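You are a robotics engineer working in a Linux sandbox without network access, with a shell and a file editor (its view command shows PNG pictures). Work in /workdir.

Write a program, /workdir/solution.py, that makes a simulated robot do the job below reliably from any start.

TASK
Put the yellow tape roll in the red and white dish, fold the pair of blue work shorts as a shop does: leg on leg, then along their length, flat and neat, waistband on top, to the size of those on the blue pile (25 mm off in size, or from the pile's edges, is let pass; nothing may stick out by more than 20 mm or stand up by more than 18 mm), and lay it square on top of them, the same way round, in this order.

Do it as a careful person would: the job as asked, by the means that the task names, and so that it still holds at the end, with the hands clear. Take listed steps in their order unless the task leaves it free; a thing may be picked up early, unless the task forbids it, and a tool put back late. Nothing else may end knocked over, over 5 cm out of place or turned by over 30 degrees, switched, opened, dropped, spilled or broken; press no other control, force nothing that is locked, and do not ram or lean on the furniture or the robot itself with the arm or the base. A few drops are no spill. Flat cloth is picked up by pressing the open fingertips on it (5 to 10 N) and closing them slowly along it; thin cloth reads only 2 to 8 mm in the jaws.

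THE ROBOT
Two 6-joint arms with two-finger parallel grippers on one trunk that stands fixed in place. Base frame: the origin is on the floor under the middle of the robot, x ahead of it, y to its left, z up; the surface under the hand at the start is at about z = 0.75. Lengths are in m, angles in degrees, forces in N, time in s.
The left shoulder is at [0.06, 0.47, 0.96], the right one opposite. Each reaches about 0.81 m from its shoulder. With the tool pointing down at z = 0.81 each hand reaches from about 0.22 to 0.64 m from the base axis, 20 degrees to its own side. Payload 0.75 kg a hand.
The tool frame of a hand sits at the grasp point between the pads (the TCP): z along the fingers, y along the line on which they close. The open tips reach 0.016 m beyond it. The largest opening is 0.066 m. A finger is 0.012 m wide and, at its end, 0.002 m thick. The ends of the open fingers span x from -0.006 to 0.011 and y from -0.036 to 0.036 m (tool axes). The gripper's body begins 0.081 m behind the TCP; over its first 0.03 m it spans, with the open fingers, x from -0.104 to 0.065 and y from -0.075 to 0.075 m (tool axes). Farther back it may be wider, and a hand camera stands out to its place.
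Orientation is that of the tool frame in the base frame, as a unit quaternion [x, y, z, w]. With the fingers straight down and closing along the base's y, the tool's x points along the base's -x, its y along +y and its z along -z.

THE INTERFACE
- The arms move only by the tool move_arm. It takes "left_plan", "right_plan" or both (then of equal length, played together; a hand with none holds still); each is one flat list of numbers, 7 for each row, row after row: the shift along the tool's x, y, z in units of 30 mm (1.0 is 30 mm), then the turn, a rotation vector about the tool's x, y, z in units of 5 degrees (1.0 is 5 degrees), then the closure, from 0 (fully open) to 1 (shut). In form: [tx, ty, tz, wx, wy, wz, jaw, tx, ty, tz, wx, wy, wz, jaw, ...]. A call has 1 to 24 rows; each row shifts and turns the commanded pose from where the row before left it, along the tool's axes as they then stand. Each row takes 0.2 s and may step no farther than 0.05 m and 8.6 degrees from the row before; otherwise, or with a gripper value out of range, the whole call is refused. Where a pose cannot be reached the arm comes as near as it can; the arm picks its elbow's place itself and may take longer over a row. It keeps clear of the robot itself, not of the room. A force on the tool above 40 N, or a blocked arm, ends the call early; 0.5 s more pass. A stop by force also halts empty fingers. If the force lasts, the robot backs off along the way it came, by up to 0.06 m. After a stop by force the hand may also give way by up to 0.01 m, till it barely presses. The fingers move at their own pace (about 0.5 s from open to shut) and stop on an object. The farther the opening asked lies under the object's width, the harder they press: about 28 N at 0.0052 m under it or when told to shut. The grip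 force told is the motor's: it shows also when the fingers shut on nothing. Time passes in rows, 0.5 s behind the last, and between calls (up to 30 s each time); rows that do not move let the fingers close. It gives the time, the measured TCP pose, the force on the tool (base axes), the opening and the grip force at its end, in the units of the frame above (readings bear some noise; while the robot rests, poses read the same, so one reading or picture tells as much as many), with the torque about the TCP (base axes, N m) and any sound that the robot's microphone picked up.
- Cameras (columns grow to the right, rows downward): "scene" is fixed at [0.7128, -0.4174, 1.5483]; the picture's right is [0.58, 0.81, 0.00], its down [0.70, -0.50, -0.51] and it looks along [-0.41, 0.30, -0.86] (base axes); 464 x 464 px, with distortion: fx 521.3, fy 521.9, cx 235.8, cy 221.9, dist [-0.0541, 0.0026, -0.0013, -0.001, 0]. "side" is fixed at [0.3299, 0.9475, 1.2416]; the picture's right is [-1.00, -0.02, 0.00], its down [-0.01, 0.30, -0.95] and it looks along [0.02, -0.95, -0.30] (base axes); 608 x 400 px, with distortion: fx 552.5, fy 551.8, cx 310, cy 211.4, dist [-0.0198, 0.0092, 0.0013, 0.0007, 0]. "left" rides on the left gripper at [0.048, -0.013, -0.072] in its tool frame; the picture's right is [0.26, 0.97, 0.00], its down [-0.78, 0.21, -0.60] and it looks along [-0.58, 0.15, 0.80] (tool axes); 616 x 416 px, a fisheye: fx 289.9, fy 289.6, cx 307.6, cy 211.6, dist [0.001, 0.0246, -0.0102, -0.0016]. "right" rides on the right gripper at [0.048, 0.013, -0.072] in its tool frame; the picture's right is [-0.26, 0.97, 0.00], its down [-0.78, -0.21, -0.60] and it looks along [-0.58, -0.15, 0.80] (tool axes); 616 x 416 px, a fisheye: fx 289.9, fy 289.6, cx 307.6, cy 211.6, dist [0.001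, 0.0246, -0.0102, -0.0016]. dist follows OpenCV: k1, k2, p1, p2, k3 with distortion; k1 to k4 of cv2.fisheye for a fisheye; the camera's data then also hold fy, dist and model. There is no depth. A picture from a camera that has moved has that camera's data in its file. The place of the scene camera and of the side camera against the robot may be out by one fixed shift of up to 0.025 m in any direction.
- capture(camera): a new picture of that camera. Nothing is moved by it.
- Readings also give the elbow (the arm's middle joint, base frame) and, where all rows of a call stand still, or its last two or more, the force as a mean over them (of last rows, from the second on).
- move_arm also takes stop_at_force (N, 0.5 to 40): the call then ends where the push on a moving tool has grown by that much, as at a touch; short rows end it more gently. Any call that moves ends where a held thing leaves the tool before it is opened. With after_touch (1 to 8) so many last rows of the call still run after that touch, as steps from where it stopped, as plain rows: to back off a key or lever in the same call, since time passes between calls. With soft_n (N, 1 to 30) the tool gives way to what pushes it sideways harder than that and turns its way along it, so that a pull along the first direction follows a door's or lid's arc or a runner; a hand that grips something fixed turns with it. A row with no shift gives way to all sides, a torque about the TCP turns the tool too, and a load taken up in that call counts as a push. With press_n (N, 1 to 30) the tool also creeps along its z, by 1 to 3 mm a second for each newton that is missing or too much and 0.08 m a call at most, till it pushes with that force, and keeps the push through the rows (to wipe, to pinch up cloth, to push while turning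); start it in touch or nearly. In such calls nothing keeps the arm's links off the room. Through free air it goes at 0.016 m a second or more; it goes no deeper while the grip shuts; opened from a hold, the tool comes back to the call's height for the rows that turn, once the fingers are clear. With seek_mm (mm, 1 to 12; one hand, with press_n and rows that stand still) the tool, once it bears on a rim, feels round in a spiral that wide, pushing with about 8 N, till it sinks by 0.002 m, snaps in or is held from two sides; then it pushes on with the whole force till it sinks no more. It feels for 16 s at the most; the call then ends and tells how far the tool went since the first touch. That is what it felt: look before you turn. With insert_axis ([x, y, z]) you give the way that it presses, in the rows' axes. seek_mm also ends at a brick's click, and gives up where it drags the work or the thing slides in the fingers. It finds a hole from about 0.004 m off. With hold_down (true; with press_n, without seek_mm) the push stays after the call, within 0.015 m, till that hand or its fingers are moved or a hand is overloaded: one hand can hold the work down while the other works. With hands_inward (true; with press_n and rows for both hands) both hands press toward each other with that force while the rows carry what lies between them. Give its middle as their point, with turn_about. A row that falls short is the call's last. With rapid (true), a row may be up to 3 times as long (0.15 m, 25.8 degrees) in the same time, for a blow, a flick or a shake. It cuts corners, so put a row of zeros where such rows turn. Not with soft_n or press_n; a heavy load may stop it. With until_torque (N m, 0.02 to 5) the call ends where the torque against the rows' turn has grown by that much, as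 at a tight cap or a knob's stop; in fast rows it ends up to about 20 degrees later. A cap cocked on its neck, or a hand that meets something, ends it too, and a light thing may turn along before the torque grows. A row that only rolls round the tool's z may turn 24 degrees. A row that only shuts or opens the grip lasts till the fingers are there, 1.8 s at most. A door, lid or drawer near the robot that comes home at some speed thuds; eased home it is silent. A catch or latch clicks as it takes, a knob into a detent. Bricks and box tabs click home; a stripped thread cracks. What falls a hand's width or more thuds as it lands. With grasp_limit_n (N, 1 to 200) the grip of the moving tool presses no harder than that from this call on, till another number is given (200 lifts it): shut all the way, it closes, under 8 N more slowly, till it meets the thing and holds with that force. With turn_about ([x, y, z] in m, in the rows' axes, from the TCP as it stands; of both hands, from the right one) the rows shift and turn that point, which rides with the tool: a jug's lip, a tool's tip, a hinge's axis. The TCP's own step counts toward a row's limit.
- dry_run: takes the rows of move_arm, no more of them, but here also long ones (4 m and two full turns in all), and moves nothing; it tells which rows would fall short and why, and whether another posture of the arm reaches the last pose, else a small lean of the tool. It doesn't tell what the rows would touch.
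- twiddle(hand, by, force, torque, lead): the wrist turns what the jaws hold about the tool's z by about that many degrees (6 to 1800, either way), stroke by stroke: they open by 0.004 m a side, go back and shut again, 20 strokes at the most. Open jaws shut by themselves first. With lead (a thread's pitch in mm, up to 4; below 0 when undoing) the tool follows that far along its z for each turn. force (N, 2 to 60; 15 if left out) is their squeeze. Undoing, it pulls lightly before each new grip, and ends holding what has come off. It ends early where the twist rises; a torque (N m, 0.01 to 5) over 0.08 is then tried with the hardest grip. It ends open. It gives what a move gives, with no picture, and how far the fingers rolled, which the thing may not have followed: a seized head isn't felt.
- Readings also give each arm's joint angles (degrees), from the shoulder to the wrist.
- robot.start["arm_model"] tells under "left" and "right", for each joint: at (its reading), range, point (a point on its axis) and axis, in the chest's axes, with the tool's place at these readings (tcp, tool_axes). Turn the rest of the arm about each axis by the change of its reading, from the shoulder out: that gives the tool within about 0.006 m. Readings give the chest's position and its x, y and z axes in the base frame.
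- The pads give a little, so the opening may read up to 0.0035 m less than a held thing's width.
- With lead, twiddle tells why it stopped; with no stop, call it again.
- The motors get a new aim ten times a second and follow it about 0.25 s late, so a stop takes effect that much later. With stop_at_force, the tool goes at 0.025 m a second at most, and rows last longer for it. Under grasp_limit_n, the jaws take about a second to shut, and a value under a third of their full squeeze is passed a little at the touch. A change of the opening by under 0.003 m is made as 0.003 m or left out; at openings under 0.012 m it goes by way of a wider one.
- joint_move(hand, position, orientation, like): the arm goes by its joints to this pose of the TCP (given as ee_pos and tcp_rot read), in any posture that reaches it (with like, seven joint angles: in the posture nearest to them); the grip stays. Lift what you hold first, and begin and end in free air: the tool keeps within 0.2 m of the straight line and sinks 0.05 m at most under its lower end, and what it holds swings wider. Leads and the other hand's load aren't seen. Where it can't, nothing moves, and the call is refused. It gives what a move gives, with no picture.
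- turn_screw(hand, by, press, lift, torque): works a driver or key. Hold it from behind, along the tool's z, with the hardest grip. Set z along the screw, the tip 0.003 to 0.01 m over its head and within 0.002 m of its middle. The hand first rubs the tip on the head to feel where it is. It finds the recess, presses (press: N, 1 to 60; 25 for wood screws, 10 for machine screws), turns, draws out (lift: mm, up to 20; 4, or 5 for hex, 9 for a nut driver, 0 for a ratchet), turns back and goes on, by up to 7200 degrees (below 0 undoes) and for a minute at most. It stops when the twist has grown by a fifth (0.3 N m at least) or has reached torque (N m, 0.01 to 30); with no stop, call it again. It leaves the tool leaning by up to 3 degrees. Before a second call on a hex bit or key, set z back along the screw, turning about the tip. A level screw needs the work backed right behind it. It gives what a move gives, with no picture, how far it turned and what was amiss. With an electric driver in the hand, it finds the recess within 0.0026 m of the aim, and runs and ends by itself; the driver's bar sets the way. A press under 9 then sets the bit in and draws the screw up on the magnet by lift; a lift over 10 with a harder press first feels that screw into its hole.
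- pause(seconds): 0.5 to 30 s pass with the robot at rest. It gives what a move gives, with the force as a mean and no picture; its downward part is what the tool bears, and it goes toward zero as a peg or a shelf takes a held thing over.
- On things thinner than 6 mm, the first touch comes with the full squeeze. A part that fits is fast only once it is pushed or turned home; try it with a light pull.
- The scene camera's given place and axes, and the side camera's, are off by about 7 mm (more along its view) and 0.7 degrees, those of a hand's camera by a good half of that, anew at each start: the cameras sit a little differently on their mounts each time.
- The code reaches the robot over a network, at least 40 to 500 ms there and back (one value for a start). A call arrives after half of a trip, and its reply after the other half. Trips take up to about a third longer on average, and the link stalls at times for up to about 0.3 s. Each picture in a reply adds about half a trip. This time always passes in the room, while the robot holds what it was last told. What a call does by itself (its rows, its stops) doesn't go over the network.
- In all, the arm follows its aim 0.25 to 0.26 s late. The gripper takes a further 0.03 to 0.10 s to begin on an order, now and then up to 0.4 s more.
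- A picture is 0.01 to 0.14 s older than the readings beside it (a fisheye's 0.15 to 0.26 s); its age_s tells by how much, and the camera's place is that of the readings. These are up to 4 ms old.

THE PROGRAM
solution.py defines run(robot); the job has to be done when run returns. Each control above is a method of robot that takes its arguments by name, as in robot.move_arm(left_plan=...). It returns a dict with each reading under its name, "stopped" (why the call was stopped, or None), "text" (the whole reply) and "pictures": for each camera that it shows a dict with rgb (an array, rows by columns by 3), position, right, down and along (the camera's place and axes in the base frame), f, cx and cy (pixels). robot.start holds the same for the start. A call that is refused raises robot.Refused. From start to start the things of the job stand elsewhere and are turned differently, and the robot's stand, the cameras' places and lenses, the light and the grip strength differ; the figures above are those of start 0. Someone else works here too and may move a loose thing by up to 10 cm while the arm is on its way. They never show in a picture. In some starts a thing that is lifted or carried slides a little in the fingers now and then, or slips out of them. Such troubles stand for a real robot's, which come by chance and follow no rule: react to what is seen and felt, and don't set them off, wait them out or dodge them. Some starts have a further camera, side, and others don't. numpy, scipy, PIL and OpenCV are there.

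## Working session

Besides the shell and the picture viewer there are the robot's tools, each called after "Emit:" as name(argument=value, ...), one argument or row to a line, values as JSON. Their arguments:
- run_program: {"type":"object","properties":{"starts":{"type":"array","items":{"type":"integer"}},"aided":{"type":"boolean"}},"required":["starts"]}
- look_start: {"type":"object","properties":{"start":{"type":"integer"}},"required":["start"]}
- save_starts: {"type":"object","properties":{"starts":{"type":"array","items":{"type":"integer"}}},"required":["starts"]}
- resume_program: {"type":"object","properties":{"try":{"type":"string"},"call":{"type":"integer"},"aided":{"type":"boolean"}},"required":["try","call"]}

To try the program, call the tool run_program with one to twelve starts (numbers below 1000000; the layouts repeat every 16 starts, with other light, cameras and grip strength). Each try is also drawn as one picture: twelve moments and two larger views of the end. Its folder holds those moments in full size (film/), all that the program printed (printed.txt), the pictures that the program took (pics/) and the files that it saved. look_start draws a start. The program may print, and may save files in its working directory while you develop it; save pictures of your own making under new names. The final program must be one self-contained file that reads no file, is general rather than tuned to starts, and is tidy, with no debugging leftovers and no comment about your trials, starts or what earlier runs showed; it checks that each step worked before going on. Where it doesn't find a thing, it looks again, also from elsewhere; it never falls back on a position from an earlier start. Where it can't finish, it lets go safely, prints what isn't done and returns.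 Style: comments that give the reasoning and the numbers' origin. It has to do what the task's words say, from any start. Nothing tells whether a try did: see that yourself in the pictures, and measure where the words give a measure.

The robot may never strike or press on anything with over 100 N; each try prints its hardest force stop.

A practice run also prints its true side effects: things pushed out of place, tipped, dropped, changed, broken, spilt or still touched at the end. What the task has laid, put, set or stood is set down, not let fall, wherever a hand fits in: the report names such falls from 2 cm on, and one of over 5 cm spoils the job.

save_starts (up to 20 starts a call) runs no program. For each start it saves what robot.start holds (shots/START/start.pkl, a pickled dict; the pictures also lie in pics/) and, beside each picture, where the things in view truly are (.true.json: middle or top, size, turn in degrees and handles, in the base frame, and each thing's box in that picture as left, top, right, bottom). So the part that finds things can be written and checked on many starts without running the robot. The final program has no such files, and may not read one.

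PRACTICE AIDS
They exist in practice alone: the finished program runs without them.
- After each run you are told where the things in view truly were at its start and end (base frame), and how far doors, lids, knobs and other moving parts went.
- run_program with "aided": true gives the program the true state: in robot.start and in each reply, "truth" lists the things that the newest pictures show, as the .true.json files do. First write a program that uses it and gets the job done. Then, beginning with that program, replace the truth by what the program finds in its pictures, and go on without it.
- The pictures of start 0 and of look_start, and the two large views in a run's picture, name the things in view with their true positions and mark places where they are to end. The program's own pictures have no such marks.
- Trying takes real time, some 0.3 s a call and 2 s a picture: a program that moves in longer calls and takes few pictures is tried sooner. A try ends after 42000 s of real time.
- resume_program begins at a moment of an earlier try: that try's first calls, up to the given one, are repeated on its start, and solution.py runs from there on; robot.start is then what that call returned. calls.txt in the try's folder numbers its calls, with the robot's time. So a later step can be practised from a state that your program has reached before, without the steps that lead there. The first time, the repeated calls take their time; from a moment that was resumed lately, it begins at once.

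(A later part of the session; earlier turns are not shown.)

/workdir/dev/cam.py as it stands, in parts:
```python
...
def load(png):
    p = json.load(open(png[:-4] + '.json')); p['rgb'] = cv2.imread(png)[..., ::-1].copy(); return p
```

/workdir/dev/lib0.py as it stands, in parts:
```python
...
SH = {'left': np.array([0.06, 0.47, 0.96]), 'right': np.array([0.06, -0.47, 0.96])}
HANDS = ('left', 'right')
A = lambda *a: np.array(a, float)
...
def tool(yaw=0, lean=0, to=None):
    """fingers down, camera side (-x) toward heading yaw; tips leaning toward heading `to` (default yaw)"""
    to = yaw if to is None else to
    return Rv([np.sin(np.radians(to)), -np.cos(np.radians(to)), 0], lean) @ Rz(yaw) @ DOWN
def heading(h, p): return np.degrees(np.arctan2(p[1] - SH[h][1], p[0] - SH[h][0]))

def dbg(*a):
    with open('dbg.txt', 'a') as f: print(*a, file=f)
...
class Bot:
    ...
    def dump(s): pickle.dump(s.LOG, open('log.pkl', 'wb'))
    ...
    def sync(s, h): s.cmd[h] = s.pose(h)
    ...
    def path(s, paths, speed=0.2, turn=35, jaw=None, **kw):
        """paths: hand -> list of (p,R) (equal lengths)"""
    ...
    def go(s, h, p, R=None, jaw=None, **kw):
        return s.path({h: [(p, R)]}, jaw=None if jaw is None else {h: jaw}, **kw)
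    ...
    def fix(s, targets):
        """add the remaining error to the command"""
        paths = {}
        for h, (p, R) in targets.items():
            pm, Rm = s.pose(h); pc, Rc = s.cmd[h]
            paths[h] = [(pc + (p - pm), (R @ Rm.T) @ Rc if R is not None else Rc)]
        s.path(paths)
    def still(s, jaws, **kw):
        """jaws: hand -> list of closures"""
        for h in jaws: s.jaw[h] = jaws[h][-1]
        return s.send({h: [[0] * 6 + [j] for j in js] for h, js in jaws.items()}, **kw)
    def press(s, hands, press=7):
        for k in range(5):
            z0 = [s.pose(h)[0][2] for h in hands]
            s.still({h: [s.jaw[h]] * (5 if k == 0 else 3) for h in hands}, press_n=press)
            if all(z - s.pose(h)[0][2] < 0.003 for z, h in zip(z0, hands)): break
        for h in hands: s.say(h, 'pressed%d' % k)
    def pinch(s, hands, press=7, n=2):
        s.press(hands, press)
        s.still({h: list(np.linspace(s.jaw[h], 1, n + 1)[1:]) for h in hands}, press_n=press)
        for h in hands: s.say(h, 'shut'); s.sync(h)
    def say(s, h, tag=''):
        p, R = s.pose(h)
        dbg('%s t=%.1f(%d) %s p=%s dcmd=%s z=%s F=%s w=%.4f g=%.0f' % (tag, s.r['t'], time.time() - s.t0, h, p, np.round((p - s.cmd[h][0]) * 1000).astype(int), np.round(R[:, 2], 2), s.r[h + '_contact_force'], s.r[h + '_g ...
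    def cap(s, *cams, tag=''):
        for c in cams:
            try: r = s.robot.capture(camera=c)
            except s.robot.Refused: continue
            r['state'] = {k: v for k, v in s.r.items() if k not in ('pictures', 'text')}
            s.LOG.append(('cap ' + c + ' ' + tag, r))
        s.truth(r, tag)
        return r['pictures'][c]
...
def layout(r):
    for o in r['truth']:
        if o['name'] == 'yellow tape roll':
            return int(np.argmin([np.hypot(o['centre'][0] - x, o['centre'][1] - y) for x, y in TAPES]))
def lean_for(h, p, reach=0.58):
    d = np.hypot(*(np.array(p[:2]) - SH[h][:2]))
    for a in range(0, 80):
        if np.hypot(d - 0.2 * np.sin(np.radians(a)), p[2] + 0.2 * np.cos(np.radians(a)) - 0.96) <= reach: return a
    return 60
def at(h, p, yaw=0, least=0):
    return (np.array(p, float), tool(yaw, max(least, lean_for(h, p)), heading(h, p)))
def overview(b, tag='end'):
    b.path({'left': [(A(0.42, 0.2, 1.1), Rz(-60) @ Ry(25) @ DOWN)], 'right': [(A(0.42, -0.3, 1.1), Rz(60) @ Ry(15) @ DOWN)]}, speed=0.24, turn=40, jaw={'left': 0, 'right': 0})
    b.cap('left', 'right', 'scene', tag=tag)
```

```bash
cd /workdir; cat dev/f1.py dev/e4.py; cat dev/cam.py tmp/pk.py tmp/mont.py; ls runs; cat shots/0/pics/*scene.true.json
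```

```text
def lower_frame(b):
    c = np.array(b.T['own_corners']); H, W = c[1, :2], c[2, :2]
    phi = np.degrees(np.arctan2(*(W - H)[::-1]) - np.arctan2(0.119, 0.48))
    O = (H + W) / 2 - R2(phi) @ A(0.24, -0.2575)
    return O, phi
def fold1(b, phi1=60, alpha=45, P=(0.375, -0.105), opening=0.036, shift=(0, 0), speed=0.12, yend=0.06):
    jaw = 1 - opening / 0.066
    # slide the hem corner inward
    b.path({'left': [at('left', [0.272, 0.265, 0.85], -90), at('left', [0.272, 0.265, 0.766], -90)], 'right': [at('right', [0.3, -0.3, 0.95], 30)] * 2}, jaw={'left': 0.2, 'right': jaw})
    b.press(['left'], 4)
    b.path({'left': [at('left', [0.268, 0.16, 0.766], -80), at('left', [0.28, yend, 0.766], -68)]}, press_n=4, speed=0.1)
    b.say('left', 'slid'); b.sync('left')
    b.path({'left': [at('left', [0.29, yend + 0.01, 0.88], -68), at('left', [0.5, 0.2, 0.9], -24)]}, jaw={'left': 0.2})
    b.cap('scene', 'right', tag='slid')
    c = np.array(b.T['own_corners'])
    ins = opening / 2 + 0.005
    gh = c[0, :2] + R2(25) @ (ins * A(np.cos(np.radians(-65)), np.sin(np.radians(-65))) + A(0.012, 0))
    gw = c[3, :2] + ins * A(np.cos(np.radians(246)), np.sin(np.radians(246))) + A(-0.012, 0)
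    Rw = tool(-24, lean_for('left', [*gw, 0.765], 0.585)); Rh = tool(50, 1.15 * lean_for('right', [*gh, 0.765], 0.59))
    b.path({'left': [(A(*gw, 0.83), Rw), (A(*gw, 0.775), Rw)], 'right': [(A(*gh, 0.87), Rh), (A(*gh, 0.775), Rh)]}, jaw={'left': jaw})
    b.fix({'left': (A(*gw, 0.772), Rw), 'right': (A(*gh, 0.772), Rh)})
    b.cap('left', 'right', tag='above')
    b.pinch(HANDS)
    b.cap('left', 'right', tag='pinched')
    loc = {'right': A(0.012 + (opening + 0.005) * 0.42, 0.317 - (opening + 0.005) * 0.91), 'left': A(0.468 - (opening + 0.005) * 0.41, 0.196 - (opening + 0.005) * 0.91)}
    O0 = A(0.223, 0.02); P = np.array(P)
    def flap(h, O, phi, al, k=1.0, z0=0.77):
        u, v = loc[h]
        return A(*(O + R2(phi) @ A(u, k * v * np.cos(np.radians(al)))), z0 + k * v * np.sin(np.radians(al)))
    paths = {'left': [at('left', [*gw, 0.80], -24)], 'right': [at('right', [*gh, 0.86], 50)]}
    for f in (0.15, 0.3, 0.5, 0.75, 1.0):
        phi = phi1 * f; O = P + R2(phi) @ (O0 - P) + f * np.array(shift)
        al = alpha * min(1, 0.5 + f)
        paths['left'].append(at('left', flap('left', O, phi, al), -24 + phi * 1.2))
        pr = flap('right', O, phi, al + 25 * (1 - f) + 10, 0.97)
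        paths['right'].append(at('right', pr, 50 + 15 * f))
    b.path(paths, speed=speed)
    for h in HANDS: b.say(h, 'pivoted')
    b.cap('scene', 'side', tag='pivoted')
    O, phi = lower_frame(b); dbg('frame', O, phi, 'planned', P + R2(phi1) @ (O0 - P) + shift)
    paths = {h: [] for h in HANDS}
    for al, k in ((90, 0.9), (130, 0.88), (160, 0.93)):
        f = al / 180
        paths['left'].append(at('left', flap('left', O, phi, al, k), phi + 24 * (2 * f - 1)))
        paths['right'].append(at('right', flap('right', O, phi, al, k), phi - 25 * (2 * f - 1)))
    b.path(paths, speed=speed)
    b.cap('scene', 'side', 'left', 'right', tag='over')
    O, phi = lower_frame(b); dbg('frame', O, phi)
    T = {'left': at('left', flap('left', O, phi, 180, 1, 0.79), phi + 24), 'right': at('right', flap('right', O, phi, 180, 1, 0.79), phi - 25)}
    b.path({h: [T[h]] for h in HANDS}, speed=speed); b.fix(T)
    for h in HANDS: b.say(h, 'down')
    b.cap('scene', 'left', 'right', tag='down')
    b.still({h: [0.3] for h in HANDS})
    out = A(*(R2(phi) @ A(0, -0.03)), 0.03)
    b.path({h: [at(h, T[h][0] + out, phi), at(h, T[h][0] + out + [0, 0, 0.08], phi)] for h in HANDS})
    overview(b, 'fold1')
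def run(robot):
    b = Bot(robot); k = layout(robot.start)
    try:
        V = {0: dict(), 1: dict(phi1=75), 2: dict(alpha=30), 3: dict(alpha=60, shift=(0, 0.04)), 4: dict(opening=0.05), 5: dict(opening=0.028, shift=(0.02, 0.05))}
        fold1(b, **V[k])
    finally:
        b.dump()
import numpy as np, cv2, json, pickle
def axes(pic): return np.array([pic['right'], pic['down'], pic['along']], float)
def project(pic, P):
    P = np.asarray(P, float)
    c = (P - np.array(pic['position'])) @ axes(pic).T
    d = pic['dist']
    if pic['model'] == 'fisheye':
        r = np.hypot(c[..., 0], c[..., 1]) + 1e-12
        th = np.arctan2(r, c[..., 2]); t2 = th * th
        k = th * (1 + t2 * (d[0] + t2 * (d[1] + t2 * (d[2] + t2 * d[3])))) / r
        x, y = c[..., 0] * k, c[..., 1] * k
        ok = th < 1.25
    else:
        z = np.maximum(c[..., 2], 1e-6); a, b = c[..., 0] / z, c[..., 1] / z
        r2 = a * a + b * b; k = 1 + r2 * (d[0] + r2 * (d[1] + r2 * d[4]))
        x = a * k + 2 * d[2] * a * b + d[3] * (r2 + 2 * a * a); y = b * k + d[2] * (r2 + 2 * b * b) + 2 * d[3] * a * b
        ok = (c[..., 2] > 0) & (r2 < 1.5)
    uv = np.stack([pic['f'] * x + pic['cx'], pic.get('fy', pic['f']) * y + pic['cy']], -1)
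    uv[~ok] = -1000
    return uv
def ortho(pic, z=0.755, x=(0.1, 0.9), y=(-0.7, 0.8), res=0.002, grid=True):
    xs = np.arange(x[1], x[0], -res); ys = np.arange(y[1], y[0], -res)
    X, Y = np.meshgrid(xs, ys, indexing='ij')
    uv = project(pic, np.stack([X, Y, np.full_like(X, z)], -1)).astype(np.float32)
    im = cv2.remap(pic['rgb'], uv[..., 0], uv[..., 1], cv2.INTER_LINEAR)[..., ::-1].copy()
    if grid:
        ov = im.copy()
        for g in np.arange(np.ceil(x[0] * 10), x[1] * 10) / 10:
            r = int(round((x[1] - g) / res)); cv2.line(ov, (0, r), (im.shape[1], r), (0, 0, 255), 1); cv2.putText(im, '%.1f' % g, (2, r - 2), 0, 0.4, (0, 255, 0))
        for g in np.arange(np.ceil(y[0] * 10), y[1] * 10) / 10:
            c = int(round((y[1] - g) / res)); cv2.line(ov, (c, 0), (c, im.shape[0]), (0, 0, 255), 1); cv2.putText(im, '%.1f' % g, (c + 2, 12), 0, 0.4, (0, 255, 0))
        im = cv2.addWeighted(im, 0.65, ov, 0.35, 0)
    return im
def load(png):
    p = json.load(open(png[:-4] + '.json')); p['rgb'] = cv2.imread(png)[..., ::-1].copy(); return p
# usage: pk.py out cols scale  run:start:cam:idx ...
import sys,glob,cv2
sys.path.insert(0,'tmp')
from mont import mont
ims=[]
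for a in sys.argv[4:]:
    run,starts,cam,idxs=a.split(':')
    for s in starts.split(','):
        d=sorted(glob.glob(f'runs/{int(run):03d}_start{s}'))[0]
        for c in cam.split(','):
            fs=sorted(glob.glob(f'{d}/pics/*_{c}.png'))
            for i in idxs.split(','):
                try: f=fs[int(i)]
                except IndexError: continue
                im=cv2.imread(f); cv2.putText(im,f'{run}/{s} '+f.split('/')[-1][:-4],(5,20),0,0.7,(0,255,255),2); ims.append(im)
mont(ims,int(sys.argv[2]),sys.argv[1],float(sys.argv[3]))
import sys,cv2,numpy as np
def mont(ims,cols,out,scale=1.0):
    ims=[cv2.resize(i,None,fx=scale,fy=scale,interpolation=cv2.INTER_AREA) if scale!=1 else i for i in ims]
    h=max(i.shape[0] for i in ims);w=max(i.shape[1] for i in ims)
    rows=(len(ims)+cols-1)//cols
    M=np.zeros((rows*h,cols*w,3),np.uint8)
    for k,i in enumerate(ims):
        M[k//cols*h:k//cols*h+i.shape[0],k%cols*w:k%cols*w+i.shape[1]]=i
    cv2.imwrite(out,M)
if __name__=='__main__':
    out=sys.argv[1];cols=int(sys.argv[2]);sc=float(sys.argv[3])
    mont([cv2.imread(f) for f in sys.argv[4:]],cols,out,sc)
002_start14
003_start0
004_start2
005_start0
005_start14
005_start2
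006_start0
006_start1
006_start10
006_start12
006_start2
006_start7
006_start8
007_start0
007_start1
007_start2
007_start3
007_start4
007_start5
{"time_s": 0.0, "things": [{"name": "yellow tape roll", "centre": [0.468, -0.373, 0.759], "size": [0.062, 0.062, 0.019], "yaw": -129.0, "tilt": 0, "foot_top_z": [0.75, 0.769], "box": [148, 334, 189, 378]}, {"name": "pocket dish", "top": [0.302, -0.403, 0.758], "size": [0.064, 0.064], "yaw": -93.0}, {"name": "pair of blue work shorts", "centre": [0.461, 0.02, 0.753], "corners": [[0.703, -0.178, 0.757], [0.702, 0.214, 0.761], [0.223, 0.337, 0.756], [0.223, -0.297, 0.756]], "top_z": 0.768, "own_corners": [[0.223, 0.337, 0.756], [0.223, -0.297, 0.756], [0.703, -0.178, 0.757], [0.702, 0.214, 0.761]], "lies_open": 1.0, "neck": [0.703, 0.02, 0.752], "box": [134, 72, 481, 408]}, {"name": "red and white dish", "centre": [0.302, -0.403, 0.767], "size": [0.12, 0.117, 0.035], "yaw": -93.0, "tilt": 0, "foot_top_z": [0.75, 0.785], "box": [59, 247, 134, 315]}]}
```

View /workdir/start0/pics/000_scene.png

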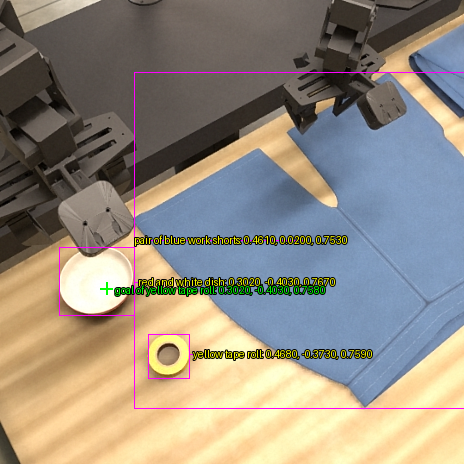

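View /workdir/start0/pics/000_side.png

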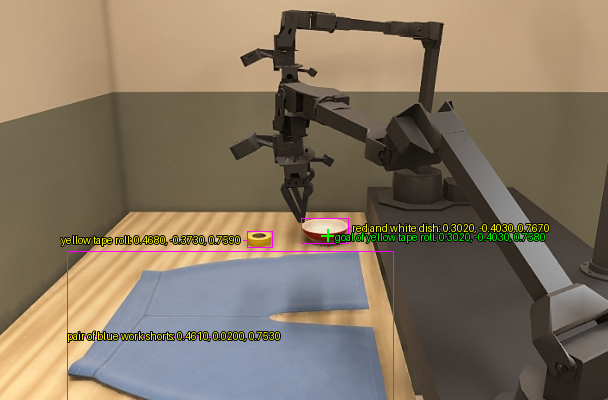

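View /workdir/runs/007_start0/film.png

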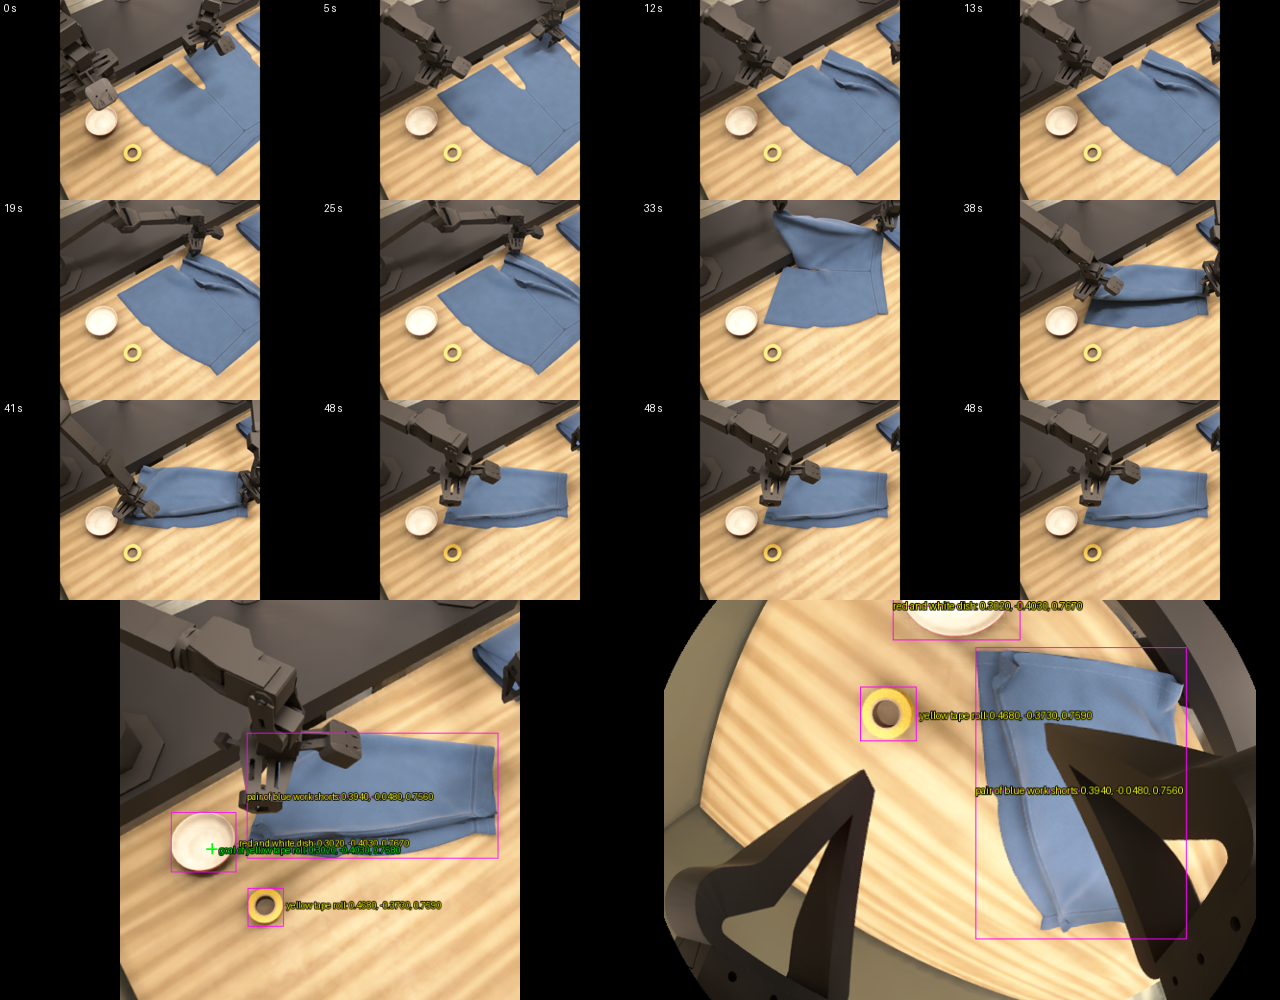

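```bash
cd /workdir; tail -8 runs/007_start0/dbg.txt; grep -n "pressed\|shut" runs/007_start0/dbg.txt
cat > dev/f2.py <<'EOF'
def U(a): return A(np.cos(np.radians(a)), np.sin(np.radians(a)))
def lean_dir(h, p, to, reach=0.59, most=45):
    for a in range(0, most):
        w = np.array(p, float) - 0.2 * tool(to, a)[:, 2]
        if np.linalg.norm(w - SH[h]) <= reach: return a
    return most
def hem_grip(b, u=0.035, drag=0.04, inside=0.02, tilt=16, pin=True):
    half = np.interp(u, [0, .04, .08, .12, .16], [.035, .032, .028, .0245, .0185])
    x = 0.223 + u; yA = 0.02 - half - inside
    R0 = tool(0, tilt, 90)
    tipA = lambda R: R @ A(0, -0.034, 0.016)
    p0 = A(x, yA, 0.752) - tipA(R0)
    pl = A(0.29, 0.22, 0.768); Rl = tool(0, 8, -90)
    up = A(0, 0, 0.07)
    b.path({'left': [(pl + up, Rl), (pl + up / 7, Rl)], 'right': [(p0 + up, R0), (p0 + up / 7, R0)]}, jaw={'left': 0.3, 'right': 0}, speed=0.24, turn=42)
    b.fix({'left': (pl + up / 10, Rl), 'right': (p0 + up / 10, R0)})
    b.cap('right', tag='hem above')
    b.press(HANDS, 4)
    R1 = tool(0)
    d = A(0, drag, 0)
    pc, Rc = b.cmd['right']
    b.path({'left': [b.cmd['left']] * 2, 'right': [(pc + d, Rc), (pc + d + tipA(R0) - tipA(R1), R1 @ R0.T @ Rc)]}, press_n=4, speed=0.08)
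    b.say('right', 'dragged')
    b.cap('right', tag='hem dragged')
    b.pinch(['right'])
    b.cap('right', tag='hem pinched')
    b.sync('left')
def waist_grip(b, mode, inset=0.03, opening=0.05):
    jaw = 1 - opening / 0.066
    ph, Rh = b.cmd['right']
    hover = at('left', [0.48, 0.2, 0.9], 0)
    if mode == 1:
        b.path({'left': [at('left', [0.3, 0.22, 0.86], 0), hover], 'right': [(ph + [0, 0, 0.10], Rh), (A(0.15, 0.05, 0.88), Rh)]}, speed=0.15, jaw={'left': jaw})
    elif mode == 4:
        b.path({'left': [at('left', [0.3, 0.22, 0.86], 0), hover], 'right': [(ph + [0, 0, 0.10], Rh), (A(0.2, 0.05, 1.0), Rh)]}, speed=0.15, jaw={'left': jaw})
    elif mode == 2:
        p = A(0.60, 0.13, 0.768); R = tool(-20, lean_dir('left', p, -20))
        b.path({'left': [at('left', [0.3, 0.22, 0.86], 0), (p + [0, 0, 0.06], R), (p + [0, 0, 0.01], R)], 'right': [(ph + [0, 0, 0.03], Rh)] * 3}, jaw={'left': 0.2})
        b.press(['left'], 4)
        q = A(0.45, 0.22, 0.768)
        b.path({'left': [(q, tool(10, 12))], 'right': [(A(0.27, -0.02, 0.83), tool(30))]}, speed=0.1) if False else None
        b.path({'right': [(A(0.27, -0.02, 0.83), tool(25))]}, speed=0.15)
        b.path({'left': [(q, tool(10, 12))]}, speed=0.1, press_n=4)
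        b.sync('left')
        b.go('left', q + [0, 0, 0.12], tool(20, 10), jaw=jaw)
    else:
        b.path({'left': [at('left', [0.3, 0.22, 0.86], 0), hover], 'right': [(ph + [0, 0, 0.02], Rh)] * 2}, jaw={'left': jaw})
    b.cap('scene', 'left', tag='waist in')
    c = np.array(b.T['own_corners']); N = np.array(b.T['neck'])
    phi = np.degrees(np.arctan2(*(c[3, :2] - c[2, :2])[::-1])) - 90
    g = A(*(N[:2] - inset * U(phi)), 0.768)
    yaw = phi - 15
    R = tool(yaw, lean_dir('left', g, yaw)); dbg('waist', g, phi, lean_dir('left', g, yaw))
    b.path({'left': [(g + [0, 0, 0.07], R), (g + [0, 0, 0.012], R)]})
    b.fix({'left': (g + [0, 0, 0.006], R)})
    b.cap('left', tag='waist above')
    b.pinch(['left'])
    b.cap('left', 'scene', tag='waist pinched')
    return phi
def hang_lay(b, span, phi0, top=1.09, xs=0.62, xe=0.31, lean=30, speed=0.15, yc=0.02):
    pl, Rl = b.cmd['left']; pr, Rr = b.cmd['right']
    def both(cx, cy, z, phi, ln, sp=span):
        c = A(cx, cy); out = {}
        for h, s, dz, dy in (('left', 1, 0, -15), ('right', -1, -0.02, 0)):
            p = A(*(c + s * sp / 2 * U(phi)), z + dz)
            need = lean_for(h, p)
            out[h] = (p, tool(phi + dy, need, heading(h, p)) if ln is None else tool(phi + dy, max(ln, lean_dir(h, p, 0, most=60)), 0))
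        return out
    c0 = (pl + pr)[:2] / 2
    ways = [both(c0[0], c0[1], 0.93, max(phi0, 10), None, span - 0.02), both(0.45, yc + 0.03, 1.02, 45, None), both(0.5, yc, top, 90, None), both(xs, yc, top, 90, lean)]
    b.path({h: [w[h] for w in ways] for h in HANDS}, speed=speed)
    for h in HANDS: b.say(h, 'hung')
    b.cap('scene', 'side', tag='hung')
    ways = [both(xs - 0.02, yc, 1.06, 90, lean), both(xs - 0.08, yc, 1.02, 90, lean), both(xe + 0.03, yc, 0.82, 90, lean)]
    b.path({h: [w[h] for w in ways] for h in HANDS}, speed=speed)
    b.cap('scene', 'side', tag='laid')
    w = both(xe, yc, 0.79, 90, lean); w['right'] = (w['right'][0] + [0.025, 0, 0.02], w['right'][1])
    b.path({h: [w[h]] for h in HANDS}, speed=speed)
    for h in HANDS: b.say(h, 'down')
    b.cap('left', 'right', tag='down')
    b.still({h: [0.5] for h in HANDS})
    b.path({h: [(w[h][0] + [-0.035, 0, 0.035], w[h][1]), (w[h][0] + [-0.03, 0, 0.12], w[h][1])] for h in HANDS})
    overview(b, 'fold1')
def fold_cc(b, mode=1, u=0.035, drag=0.04, inside=0.02, inset=0.03, slack=0.01, **kw):
    hem_grip(b, u, drag, inside)
    phi = waist_grip(b, mode, inset)
    hang_lay(b, 0.48 - u - inset - slack, phi, **kw)
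EOF
cat > dev/e5.py <<'EOF'
def run(robot):
    b = Bot(robot); k = layout(robot.start)
    try:
        V = {0: dict(mode=1), 1: dict(mode=2), 2: dict(mode=4), 3: dict(mode=3, inset=0.15),
             4: dict(mode=1, u=0.07, inset=0.06, drag=0.035), 5: dict(mode=2, u=0.07, inset=0.06, drag=0.035), 6: dict(mode=4, u=0.07, inset=0.06, drag=0.035),
             7: dict(mode=1, inside=0.028, drag=0.055, slack=0.03), 8: dict(mode=2, inside=0.014, drag=0.028, slack=0.0),
             9: dict(mode=2, u=0.12, inside=0.014, drag=0.012, inset=0.08), 10: dict(mode=2, lean=10, xe=0.27, xs=0.58), 11: dict(mode=1, u=0.12, inset=0.09, drag=0.025)}
        fold_cc(b, **V[k])
    finally:
        b.dump()
EOF
cat dev/lib0.py dev/f2.py dev/e5.py > solution.py; python -c "import solution"
```

```text
   truth pivoted [[0.055, -0.076, 0.951], [0.345, -0.338, 0.752], [0.601, 0.083, 0.757], [0.302, 0.286, 0.843]] top 0.972 neck [0.449, 0.21, 0.753]
frame [ 0.12126607 -0.1137343 ] 44.77337529499598 planned [ 0.19074682 -0.17413586]
   truth over [[0.297, -0.258, 0.836], [0.345, -0.338, 0.752], [0.605, 0.081, 0.755], [0.522, 0.12, 0.788]] top 0.855 neck [0.457, 0.211, 0.751]
frame [ 0.12340486 -0.11155582] 44.25551793789737
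down t=40.8(739) left p=[0.5569 0.0902 0.7826] dcmd=[ -5   6 -19] z=[ 0.19 -0.14 -0.97] F=[-13.0, 8.9, 2.1] w=0.0029 g=13
down t=40.8(739) right p=[ 0.339  -0.2918  0.7874] dcmd=[-1  2 -3] z=[-0. -0. -1.] F=[4.3, 5.1, 2.4] w=0.0036 g=23
   truth down [[0.322, -0.282, 0.768], [0.344, -0.339, 0.752], [0.611, 0.071, 0.755], [0.545, 0.096, 0.767]] top 0.791 neck [0.469, 0.209, 0.752]
   truth fold1 [[0.328, -0.294, 0.779], [0.344, -0.339, 0.752], [0.611, 0.071, 0.755], [0.553, 0.093, 0.774]] top 0.789 neck [0.469, 0.209, 0.752]
1:pressed1 t=6.7(57) left p=[0.2753 0.2595 0.7684] dcmd=[ 3 -6  2] z=[ 0.01 -0.02 -1.  ] F=[-1.2, 0.5, 8.5] w=0.0529 g=0
5:pressed0 t=19.2(240) left p=[0.6582 0.1892 0.7704] dcmd=[ 0 -9 -5] z=[ 0.34 -0.15 -0.93] F=[-19.6, 7.7, 9.5] w=0.0360 g=0
6:pressed0 t=19.2(240) right p=[0.235  0.1023 0.7718] dcmd=[6 1 1] z=[ 0.03  0.04 -1.  ] F=[-0.1, 0.7, 12.5] w=0.0356 g=0
7:shut t=25.4(393) left p=[0.6596 0.1886 0.7703] dcmd=[  1 -10  -5] z=[ 0.34 -0.16 -0.93] F=[-12.9, 4.2, 11.2] w=0.0029 g=13
8:shut t=25.4(393) right p=[0.2346 0.104  0.772 ] dcmd=[6 2 1] z=[ 0.03  0.04 -1.  ] F=[2.3, 8.1, 10.9] w=0.0079 g=3
```

```bash
cd /workdir; python - <<'EOF'
import pickle, numpy as np
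s=pickle.load(open('shots/0/start.pkl','rb'))
print(s.keys())
import pprint; pprint.pprint(s['arm_model'],width=200)
for k,v in s['pictures'].items(): print(k,{a:b for a,b in v.items() if a!='rgb'})
EOF
head -30 runs/007_start0/calls.txt | cut -c1-200
```

```text
dict_keys(['stopped', 'text', 't', 'left_ee_pos', 'left_tcp_rot', 'left_contact_force', 'left_torque', 'left_gripper_width', 'left_grip_force', 'left_joint angles', 'left_elbow', 'right_ee_pos', 'right_tcp_rot', 'right_contact_force', 'right_torque', 'right_gripper_width', 'right_grip_force', 'right_joint angles', 'right_elbow', 'chest position', 'chest axes', 'pictures', 'arm_model'])
{'left': {'at': [58.48, 50.26, 0.0, 30.32, 0.12, 100.29, 58.35],
          'axis': [[0.0, 0.0, -1.0], [0.8524, 0.5229, 0.0], [0.0, 0.0, 0.0], [0.8524, 0.5229, 0.0], [-0.5158, 0.8409, -0.1637], [0.8526, 0.5226, -0.002], [0.0097, -0.0119, 0.9999]],
          'point': [[0.06, 0.47, -0.0481], [0.06, 0.47, 0.0], [0.06, 0.47, 0.0], [0.2005, 0.2409, 0.146], [0.3037, 0.0727, 0.1787], [0.3553, -0.0114, 0.1951], [0.3542, -0.0101, 0.0904]],
          'range': [[-175.0, 175.0], [-104.0, 70.0], [0.0, 0.0], [2.0, 178.0], [-175.0, 175.0], [-105.0, 126.0], [-175.0, 175.0]],
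          'slides': [False, False, False, False, False, False, False],
          'tcp': [0.3534, -0.009, -0.0046],
          'tool_axes': [[-1.0, 0.0016, 0.0089], [0.0017, 0.9999, 0.0119], [-0.0089, 0.0119, -0.9999]]},
 'right': {'at': [12.97, -4.36, 0.0, 90.03, -0.02, 94.78, 12.79],
           'axis': [[0.0, 0.0, 1.0], [-0.2245, 0.9745, 0.0], [0.0, 0.0, 0.0], [-0.2245, 0.9745, 0.0], [0.9717, 0.2238, 0.0756], [-0.2245, 0.9745, -0.0003], [-0.0075, -0.0021, -1.0]],
           'point': [[0.06, -0.47, -0.048], [0.06, -0.47, 0.0], [0.06, -0.47, 0.0], [0.0956, -0.4618, 0.3037], [0.29, -0.417, 0.3188], [0.3871, -0.3946, 0.3263], [0.3863, -0.3949, 0.2216]],
           'range': [[-175.0, 175.0], [-104.0, 70.0], [0.0, 0.0], [2.0, 178.0], [-175.0, 175.0], [-105.0, 126.0], [-175.0, 175.0]],
           'slides': [False, False, False, False, False, False, False],
           'tcp': [0.3857, -0.3951, 0.1266],
           'tool_axes': [[-1.0, -0.0023, 0.0067], [-0.0023, 1.0, -0.0021], [-0.0067, -0.0021, -1.0]]}}
scene {'position': array([ 0.7128, -0.4174,  1.5483]), 'right': array([0.5807, 0.8141, 0.    ]), 'down': array([ 0.7005, -0.4997, -0.5096]), 'along': array([-0.4148,  0.2959, -0.8604]), 'f': 521.3, 'cx': 235.8, 'cy': 221.9, 'fy': 521.9, 'dist': array([-0.0541,  0.0026, -0.0013, -0.001 ,  0.    ]), 'model': 'radial', 'age_s': 0.058}
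right {'position': array([ 0.3373, -0.3823,  1.1595]), 'right': array([ 0.2545,  0.9671, -0.0039]), 'down': array([ 0.7802, -0.2029,  0.5917]), 'along': array([ 0.5713, -0.1536, -0.8062]), 'f': 289.9, 'cx': 307.6, 'cy': 211.6, 'fy': 289.6, 'dist': array([ 0.001 ,  0.0246, -0.0102, -0.0016]), 'model': 'fisheye', 'age_s': 0.208}
left {'position': array([ 0.3052, -0.0231,  1.0286]), 'right': array([-0.2535,  0.9673,  0.0138]), 'down': array([0.7818, 0.1965, 0.5918]), 'along': array([ 0.5697,  0.1607, -0.806 ]), 'f': 289.9, 'cx': 307.6, 'cy': 211.6, 'fy': 289.6, 'dist': array([ 0.001 ,  0.0246, -0.0102, -0.0016]), 'model': 'fisheye', 'age_s': 0.231}
side {'position': array([0.3299, 0.9475, 1.2416]), 'right': array([-0.9999, -0.0165,  0.    ]), 'down': array([-0.005 ,  0.3038, -0.9527]), 'along': array([ 0.0158, -0.9526, -0.3039]), 'f': 552.5, 'cx': 310.0, 'cy': 211.4, 'fy': 551.8, 'dist': array([-0.0198,  0.0092,  0.0013,  0.0007,  0.    ]), 'model': 'radial', 'age_s': 0.057}
1 3.8 s move_arm
2 5.5 s move_arm
3 6.7 s move_arm
4 9.7 s move_arm
5 12.4 s move_arm
6 12.5 s capture
7 12.8 s capture
8 16.3 s move_arm
9 17.1 s move_arm
10 17.3 s capture
11 17.5 s capture
12 19.2 s move_arm
13 25.4 s move_arm
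14 25.6 s capture
15 25.8 s capture
16 31.3 s move_arm
17 32.5 s move_arm
18 32.7 s capture
19 32.9 s capture
20 37.6 s move_arm
21 37.7 s capture
22 38.0 s capture
23 38.2 s capture
24 38.4 s capture
25 39.9 s move_arm
26 40.8 s move_arm
27 41.0 s capture
28 41.2 s capture
29 41.4 s capture
30 43.0 s move_arm
```

```bash
cd /workdir; cat > dev/mock.py <<'EOF'
"""kinematic stand-in: catches exceptions, refused rows, unreachable poses and body clashes before a slow try"""
import sys, pickle, json, os, importlib.util, numpy as np
from scipy.spatial.transform import Rotation as Rot
SH = {'left': np.array([0.06, 0.47, 0.96]), 'right': np.array([0.06, -0.47, 0.96])}
def joints(h, p, R):
    w = p - 0.2 * R[:, 2] - SH[h]; d = np.linalg.norm(w); az = np.arctan2(w[1], w[0]); r = np.hypot(w[0], w[1])
    if d > 0.605: return d, None
    a = np.arccos(np.clip((0.306**2 + d * d - 0.09) / (2 * 0.306 * d), -1, 1)); el = np.arctan2(w[2], r) + a
    e = 0.306 * np.array([np.cos(el) * np.cos(az), np.cos(el) * np.sin(az), np.sin(el)])
    f = (w - e) / 0.3; side = np.array([-np.sin(az), np.cos(az), 0]); z = R[:, 2]
    pitch = np.degrees(np.arccos(np.clip(f @ z, -1, 1))); ax = np.cross(f, z); ax /= np.linalg.norm(ax) + 1e-9
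    r4 = np.degrees(np.arctan2(np.cross(side, ax) @ f, side @ ax)); r6 = np.degrees(np.arctan2(np.cross(ax, R[:, 1]) @ z, ax @ R[:, 1]))
    return d, (np.degrees(az), 90 - np.degrees(el), r4, pitch, r6)
BODY = np.array([[x, y, z] for x, ys, z in ((-0.104, 0.02, -0.081), (-0.02, 0.075, -0.081), (0.03, 0.075, -0.081), (0.065, 0.04, -0.081), (0.065, 0.04, -0.11), (0.03, 0.075, -0.11), (-0.03, 0.075, -0.11), (0.03, 0.04, -0.2), (-0.03, 0.04, -0.2)) for y in (-ys, ys)])
class Refused(Exception): pass
class Mock:
    Refused = Refused
    def __init__(s, k):
        s.start = pickle.load(open(f'/workdir/shots/{k}/start.pkl', 'rb')); s.r = {a: b for a, b in s.start.items() if a not in ('pictures', 'arm_model')}
        T = {}
        for f in sorted(os.listdir(f'/workdir/shots/{k}/pics')):
            if f.endswith('true.json'):
                for o in json.load(open(f'/workdir/shots/{k}/pics/' + f))['things']: T[o['name']] = o
        s.T = list(T.values()); s.start['truth'] = s.T; s.n = 0
        s.P = {h: (np.array(s.r[h + '_ee_pos']), Rot.from_quat(s.r[h + '_tcp_rot']).as_matrix()) for h in SH}
    def move_arm(s, left_plan=None, right_plan=None, **kw):
        s.n += 1; plans = {h: np.array(p).reshape(-1, 7) for h, p in (('left', left_plan), ('right', right_plan)) if p is not None}
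        ns = {len(p) for p in plans.values()}; assert len(ns) == 1 and 1 <= max(ns) <= 24, ns
        warn = {}
        for i in range(max(ns)):
            for h, rows in plans.items():
                row = rows[i]; p, R = s.P[h]; k = 3 if kw.get('rapid') else 1
                assert np.linalg.norm(row[:3]) * 0.03 <= 0.05 * k and 0 <= row[6] <= 1, row
                assert np.linalg.norm(row[3:6]) * 5 <= (24 if np.abs(row[:5]).max() < 1e-9 else 8.6 * k), row
                p = p + R @ row[:3] * 0.03; R = R @ Rot.from_rotvec(np.radians(row[3:6] * 5)).as_matrix(); s.P[h] = (p, R)
                d, q = joints(h, p, R)
                if d > 0.597: warn[h + ' reach'] = max(warn.get(h + ' reach', 0), round(d, 3))
                if q and q[3] > 124: warn[h + ' pitch'] = round(q[3])
                if q and q[3] < 8: warn[h + ' singular'] = round(q[3])
                if q and abs(q[4]) > 168: warn[h + ' roll'] = round(q[4])
                B = p + BODY @ R.T
                if ((B[:, 0] < 0.185) & (B[:, 2] < 0.838)).any() or (p[0] < 0.19 and p[2] < 0.85): warn[h + ' platform'] = np.round(p, 3)
                if (B[:, 2] < 0.765).any(): warn[h + ' table'] = np.round(p, 3)
                s.r[h + '_gripper_width'] = max(0.066 * (1 - row[6]), 0.004)
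            Bs = [s.P[h][0] + BODY @ s.P[h][1].T for h in SH]
            dd = np.linalg.norm(Bs[0][:, None] - Bs[1][None], axis=2).min()
            if dd < 0.05: warn['hands'] = round(dd, 3)
            s.r['t'] += 0.2
        s.r['t'] += 0.7
        if warn: print('  call', s.n, 'line', [f.lineno for f in __import__('traceback').extract_stack()[-6:-1] if 'solution' in f.filename], warn)
        for h in SH: s.r[h + '_ee_pos'] = np.round(s.P[h][0], 4).tolist(); s.r[h + '_tcp_rot'] = Rot.from_matrix(s.P[h][1]).as_quat().tolist()
        return dict(s.r, pictures={})
    def pause(s, seconds): s.r['t'] += seconds; return dict(s.r)
    def capture(s, camera):
        s.n += 1
        if camera not in s.start['pictures']: raise Refused()
        return dict(truth=s.T, pictures={camera: s.start['pictures'][camera]}, stopped=None)
if __name__ == '__main__':
    os.makedirs('/tmp/mock', exist_ok=True); os.chdir('/tmp/mock')
    sp = importlib.util.spec_from_file_location('solution', '/workdir/solution.py'); m = importlib.util.module_from_spec(sp); sp.loader.exec_module(m)
    for k in sys.argv[1:]:
        print('start', k); r = Mock(int(k)); m.run(r); print('  time', round(r.r['t'], 1))
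EOF
python dev/mock.py 0 1 2 3 4 5 6 7 8 9 10 11
```

```text
start 0
  call 5 line [210, 200, 137, 59, 36] {'hands': np.float64(0.045)}
  call 7 line [140, 82, 78, 74, 36] {'hands': np.float64(0.045)}
  call 8 line [200, 140, 83, 74, 36] {'hands': np.float64(0.045)}
  call 10 line [210, 201, 148, 59, 36] {'hands': np.float64(0.035)}
  call 13 line [210, 201, 169, 59, 36] {'left reach': np.float64(0.632)}
  call 14 line [201, 170, 70, 59, 36] {'left reach': np.float64(0.633)}
  call 16 line [172, 82, 78, 74, 36] {'left reach': np.float64(0.633)}
  call 17 line [201, 172, 83, 74, 36] {'left reach': np.float64(0.633)}
  call 20 line [210, 202, 186, 59, 36] {'left reach': np.float64(0.619)}
  call 24 line [210, 202, 190, 59, 36] {'left roll': -178}
  call 27 line [210, 202, 193, 59, 36] {'left roll': 174}
  call 31 line [210, 202, 197, 59, 36] {'left roll': -171, 'left platform': array([0.293, 0.223, 0.808])}
  call 32 line [202, 198, 114, 59, 36] {'left pitch': 139, 'left reach': np.float64(0.619)}
  time 37.8
start 1
  call 5 line [210, 200, 137, 59, 36] {'hands': np.float64(0.045)}
  call 7 line [140, 82, 78, 74, 36] {'hands': np.float64(0.045)}
  call 8 line [200, 140, 83, 74, 36] {'hands': np.float64(0.045)}
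  call 10 line [210, 201, 153, 59, 36] {'hands': np.float64(0.049)}
  call 17 line [210, 201, 169, 59, 36] {'left reach': np.float64(0.632)}
  call 18 line [201, 170, 70, 59, 36] {'left reach': np.float64(0.633)}
  call 20 line [172, 82, 78, 74, 36] {'left reach': np.float64(0.633)}
  call 21 line [201, 172, 83, 74, 36] {'left reach': np.float64(0.633)}
  call 24 line [210, 202, 186, 59, 36] {'left reach': np.float64(0.621)}
  call 28 line [210, 202, 190, 59, 36] {'left roll': -178}
  call 31 line [210, 202, 193, 59, 36] {'left roll': 174}
  call 35 line [210, 202, 197, 59, 36] {'left roll': -171, 'left platform': array([0.293, 0.223, 0.808])}
  call 36 line [202, 198, 114, 59, 36] {'left pitch': 139, 'left reach': np.float64(0.619)}
  time 45.4
start 2
  call 5 line [210, 200, 137, 59, 36] {'hands': np.float64(0.045)}
  call 7 line [140, 82, 78, 74, 36] {'hands': np.float64(0.045)}
  call 8 line [200, 140, 83, 74, 36] {'hands': np.float64(0.045)}
  call 10 line [210, 201, 150, 59, 36] {'hands': np.float64(0.036)}
  call 13 line [210, 201, 169, 59, 36] {'left reach': np.float64(0.632)}
  call 14 line [201, 170, 70, 59, 36] {'left reach': np.float64(0.633)}
  call 16 line [172, 82, 78, 74, 36] {'left reach': np.float64(0.633)}
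  call 17 line [201, 172, 83, 74, 36] {'left reach': np.float64(0.633)}
  call 20 line [210, 202, 186, 59, 36] {'left reach': np.float64(0.62)}
  call 24 line [210, 202, 190, 59, 36] {'left roll': -178}
  call 27 line [210, 202, 193, 59, 36] {'left roll': 174}
  call 31 line [210, 202, 197, 59, 36] {'left roll': -171, 'left platform': array([0.293, 0.223, 0.807])}
  call 32 line [202, 198, 114, 59, 36] {'left pitch': 139, 'left reach': np.float64(0.619)}
  time 37.4
start 3
  call 5 line [210, 200, 137, 59, 36] {'hands': np.float64(0.045)}
  call 7 line [140, 82, 78, 74, 36] {'hands': np.float64(0.045)}
  call 8 line [200, 140, 83, 74, 36] {'hands': np.float64(0.045)}
  call 10 line [210, 201, 162, 59, 36] {'hands': np.float64(0.049)}
  call 23 line [210, 202, 190, 59, 36] {'left roll': -174}
  call 26 line [210, 202, 193, 59, 36] {'left roll': 173}
  call 29 line [210, 202, 196, 74, 36] {'left roll': 173}
  call 30 line [210, 202, 197, 59, 36] {'left roll': -172, 'left platform': array([0.293, 0.163, 0.808])}
  call 31 line [202, 198, 114, 59, 36] {'left pitch': 128, 'left reach': np.float64(0.619)}
  time 35.9
start 4
  call 5 line [210, 200, 137, 59, 36] {'hands': np.float64(0.043)}
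  call 7 line [140, 82, 78, 74, 36] {'hands': np.float64(0.043)}
  call 8 line [200, 140, 83, 74, 36] {'hands': np.float64(0.043)}
  call 10 line [210, 201, 148, 59, 36] {'hands': np.float64(0.045)}
  call 13 line [210, 201, 169, 59, 36] {'left reach': np.float64(0.61)}
  call 14 line [201, 170, 70, 59, 36] {'left reach': np.float64(0.61)}
  call 16 line [172, 82, 78, 74, 36] {'left reach': np.float64(0.61)}
  call 17 line [201, 172, 83, 74, 36] {'left reach': np.float64(0.61)}
  call 20 line [210, 202, 186, 59, 36] {'left reach': np.float64(0.601)}
  call 23 line [210, 202, 190, 59, 36] {'left roll': -176}
  call 26 line [210, 202, 193, 59, 36] {'left roll': 170}
  call 29 line [210, 202, 196, 74, 36] {'left roll': 170}
  call 30 line [210, 202, 197, 59, 36] {'left roll': -172, 'left platform': array([0.293, 0.19 , 0.807])}
  call 31 line [202, 198, 114, 59, 36] {'left pitch': 128, 'left reach': np.float64(0.619)}
  time 37.1
start 5
  call 5 line [210, 200, 137, 59, 36] {'hands': np.float64(0.043)}
  call 7 line [140, 82, 78, 74, 36] {'hands': np.float64(0.043)}
  call 8 line [200, 140, 83, 74, 36] {'hands': np.float64(0.043)}
  call 10 line [210, 201, 153, 59, 36] {'hands': np.float64(0.044)}
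  call 17 line [210, 201, 169, 59, 36] {'left reach': np.float64(0.61)}
  call 18 line [201, 170, 70, 59, 36] {'left reach': np.float64(0.61)}
  call 20 line [172, 82, 78, 74, 36] {'left reach': np.float64(0.61)}
  call 21 line [201, 172, 83, 74, 36] {'left reach': np.float64(0.61)}
  call 24 line [210, 202, 186, 59, 36] {'left reach': np.float64(0.602)}
  call 28 line [210, 202, 190, 59, 36] {'left roll': -176}
  call 31 line [210, 202, 193, 59, 36] {'left roll': 170}
  call 34 line [210, 202, 196, 74, 36] {'left roll': 170}
  call 35 line [210, 202, 197, 59, 36] {'left roll': -172, 'left platform': array([0.293, 0.19 , 0.807])}
  call 36 line [202, 198, 114, 59, 36] {'left pitch': 128, 'left reach': np.float64(0.619)}
  time 45.2
start 6
  call 5 line [210, 200, 137, 59, 36] {'hands': np.float64(0.043)}
  call 7 line [140, 82, 78, 74, 36] {'hands': np.float64(0.043)}
  call 8 line [200, 140, 83, 74, 36] {'hands': np.float64(0.043)}
  call 10 line [210, 201, 150, 59, 36] {'hands': np.float64(0.042)}
  call 13 line [210, 201, 169, 59, 36] {'left reach': np.float64(0.61)}
  call 14 line [201, 170, 70, 59, 36] {'left reach': np.float64(0.61)}
  call 16 line [172, 82, 78, 74, 36] {'left reach': np.float64(0.61)}
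  call 17 line [201, 172, 83, 74, 36] {'left reach': np.float64(0.61)}
  call 20 line [210, 202, 186, 59, 36] {'left reach': np.float64(0.6)}
  call 23 line [210, 202, 190, 59, 36] {'left roll': -176}
  call 26 line [210, 202, 193, 59, 36] {'left roll': 170}
  call 29 line [210, 202, 196, 74, 36] {'left roll': 170}
  call 30 line [210, 202, 197, 59, 36] {'left roll': -172, 'left platform': array([0.293, 0.19 , 0.807])}
  call 31 line [202, 198, 114, 59, 36] {'left pitch': 128, 'left reach': np.float64(0.619)}
  time 36.7
start 7
  call 5 line [210, 200, 137, 59, 36] {'hands': np.float64(0.039)}
  call 7 line [140, 82, 78, 74, 36] {'hands': np.float64(0.039)}
  call 8 line [200, 140, 83, 74, 36] {'hands': np.float64(0.039)}
  call 10 line [210, 201, 148, 59, 36] {'hands': np.float64(0.031)}
  call 13 line [210, 201, 169, 59, 36] {'left reach': np.float64(0.632)}
  call 14 line [201, 170, 70, 59, 36] {'left reach': np.float64(0.633)}
  call 16 line [172, 82, 78, 74, 36] {'left reach': np.float64(0.633)}
  call 17 line [201, 172, 83, 74, 36] {'left reach': np.float64(0.633)}
  call 20 line [210, 202, 186, 59, 36] {'left reach': np.float64(0.621)}
  call 24 line [210, 202, 190, 59, 36] {'left roll': -177}
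  call 27 line [210, 202, 193, 59, 36] {'left roll': 175}
  call 31 line [210, 202, 197, 59, 36] {'left roll': -172, 'left platform': array([0.293, 0.213, 0.807])}
  call 32 line [202, 198, 114, 59, 36] {'left pitch': 139, 'left reach': np.float64(0.619)}
  time 38.4
start 8
  call 10 line [210, 201, 153, 59, 36] {'hands': np.float64(0.036)}
  call 17 line [210, 201, 169, 59, 36] {'left reach': np.float64(0.632)}
  call 18 line [201, 170, 70, 59, 36] {'left reach': np.float64(0.633)}
  call 20 line [172, 82, 78, 74, 36] {'left reach': np.float64(0.633)}
  call 21 line [201, 172, 83, 74, 36] {'left reach': np.float64(0.633)}
  call 24 line [210, 202, 186, 59, 36] {'left reach': np.float64(0.621)}
  call 28 line [210, 202, 190, 59, 36] {'left roll': -178}
  call 31 line [210, 202, 193, 59, 36] {'left roll': 173}
  call 35 line [210, 202, 197, 59, 36] {'left roll': -171, 'left platform': array([0.293, 0.228, 0.808])}
  call 36 line [202, 198, 114, 59, 36] {'left pitch': 138, 'left reach': np.float64(0.619)}
  time 45.2
start 9
  call 10 line [210, 201, 153, 59, 36] {'hands': np.float64(0.026)}
  call 24 line [210, 202, 186, 59, 36] {'hands': np.float64(0.05)}
  call 28 line [210, 202, 190, 59, 36] {'left roll': -174}
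  call 31 line [210, 202, 193, 59, 36] {'left roll': 174}
  call 34 line [210, 202, 196, 74, 36] {'left roll': 174}
  call 35 line [210, 202, 197, 59, 36] {'left roll': -172, 'left platform': array([0.293, 0.155, 0.808])}
  call 36 line [202, 198, 114, 59, 36] {'left pitch': 129, 'left reach': np.float64(0.619)}
  time 45.0
start 10
  call 5 line [210, 200, 137, 59, 36] {'hands': np.float64(0.045)}
  call 7 line [140, 82, 78, 74, 36] {'hands': np.float64(0.045)}
  call 8 line [200, 140, 83, 74, 36] {'hands': np.float64(0.045)}
  call 10 line [210, 201, 153, 59, 36] {'hands': np.float64(0.049)}
  call 17 line [210, 201, 169, 59, 36] {'left reach': np.float64(0.632)}
  call 18 line [201, 170, 70, 59, 36] {'left reach': np.float64(0.633)}
  call 20 line [172, 82, 78, 74, 36] {'left reach': np.float64(0.633)}
  call 21 line [201, 172, 83, 74, 36] {'left reach': np.float64(0.633)}
  call 24 line [210, 202, 186, 59, 36] {'left reach': np.float64(0.621)}
  call 35 line [202, 198, 114, 59, 36] {'left pitch': 140, 'left reach': np.float64(0.619)}
  time 44.1
start 11
  call 5 line [210, 200, 137, 59, 36] {'hands': np.float64(0.049)}
  call 7 line [140, 82, 78, 74, 36] {'hands': np.float64(0.049)}
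  call 8 line [200, 140, 83, 74, 36] {'hands': np.float64(0.049)}
  call 10 line [210, 201, 148, 59, 36] {'hands': np.float64(0.026)}
  call 24 line [210, 202, 190, 59, 36] {'left roll': -174}
  call 27 line [210, 202, 193, 59, 36] {'left roll': 175}
  call 30 line [210, 202, 196, 74, 36] {'left roll': 175}
  call 31 line [210, 202, 197, 59, 36] {'left roll': -172, 'left platform': array([0.293, 0.15 , 0.807])}
  call 32 line [202, 198, 114, 59, 36] {'left pitch': 129, 'left reach': np.float64(0.619)}
  time 37.6
```

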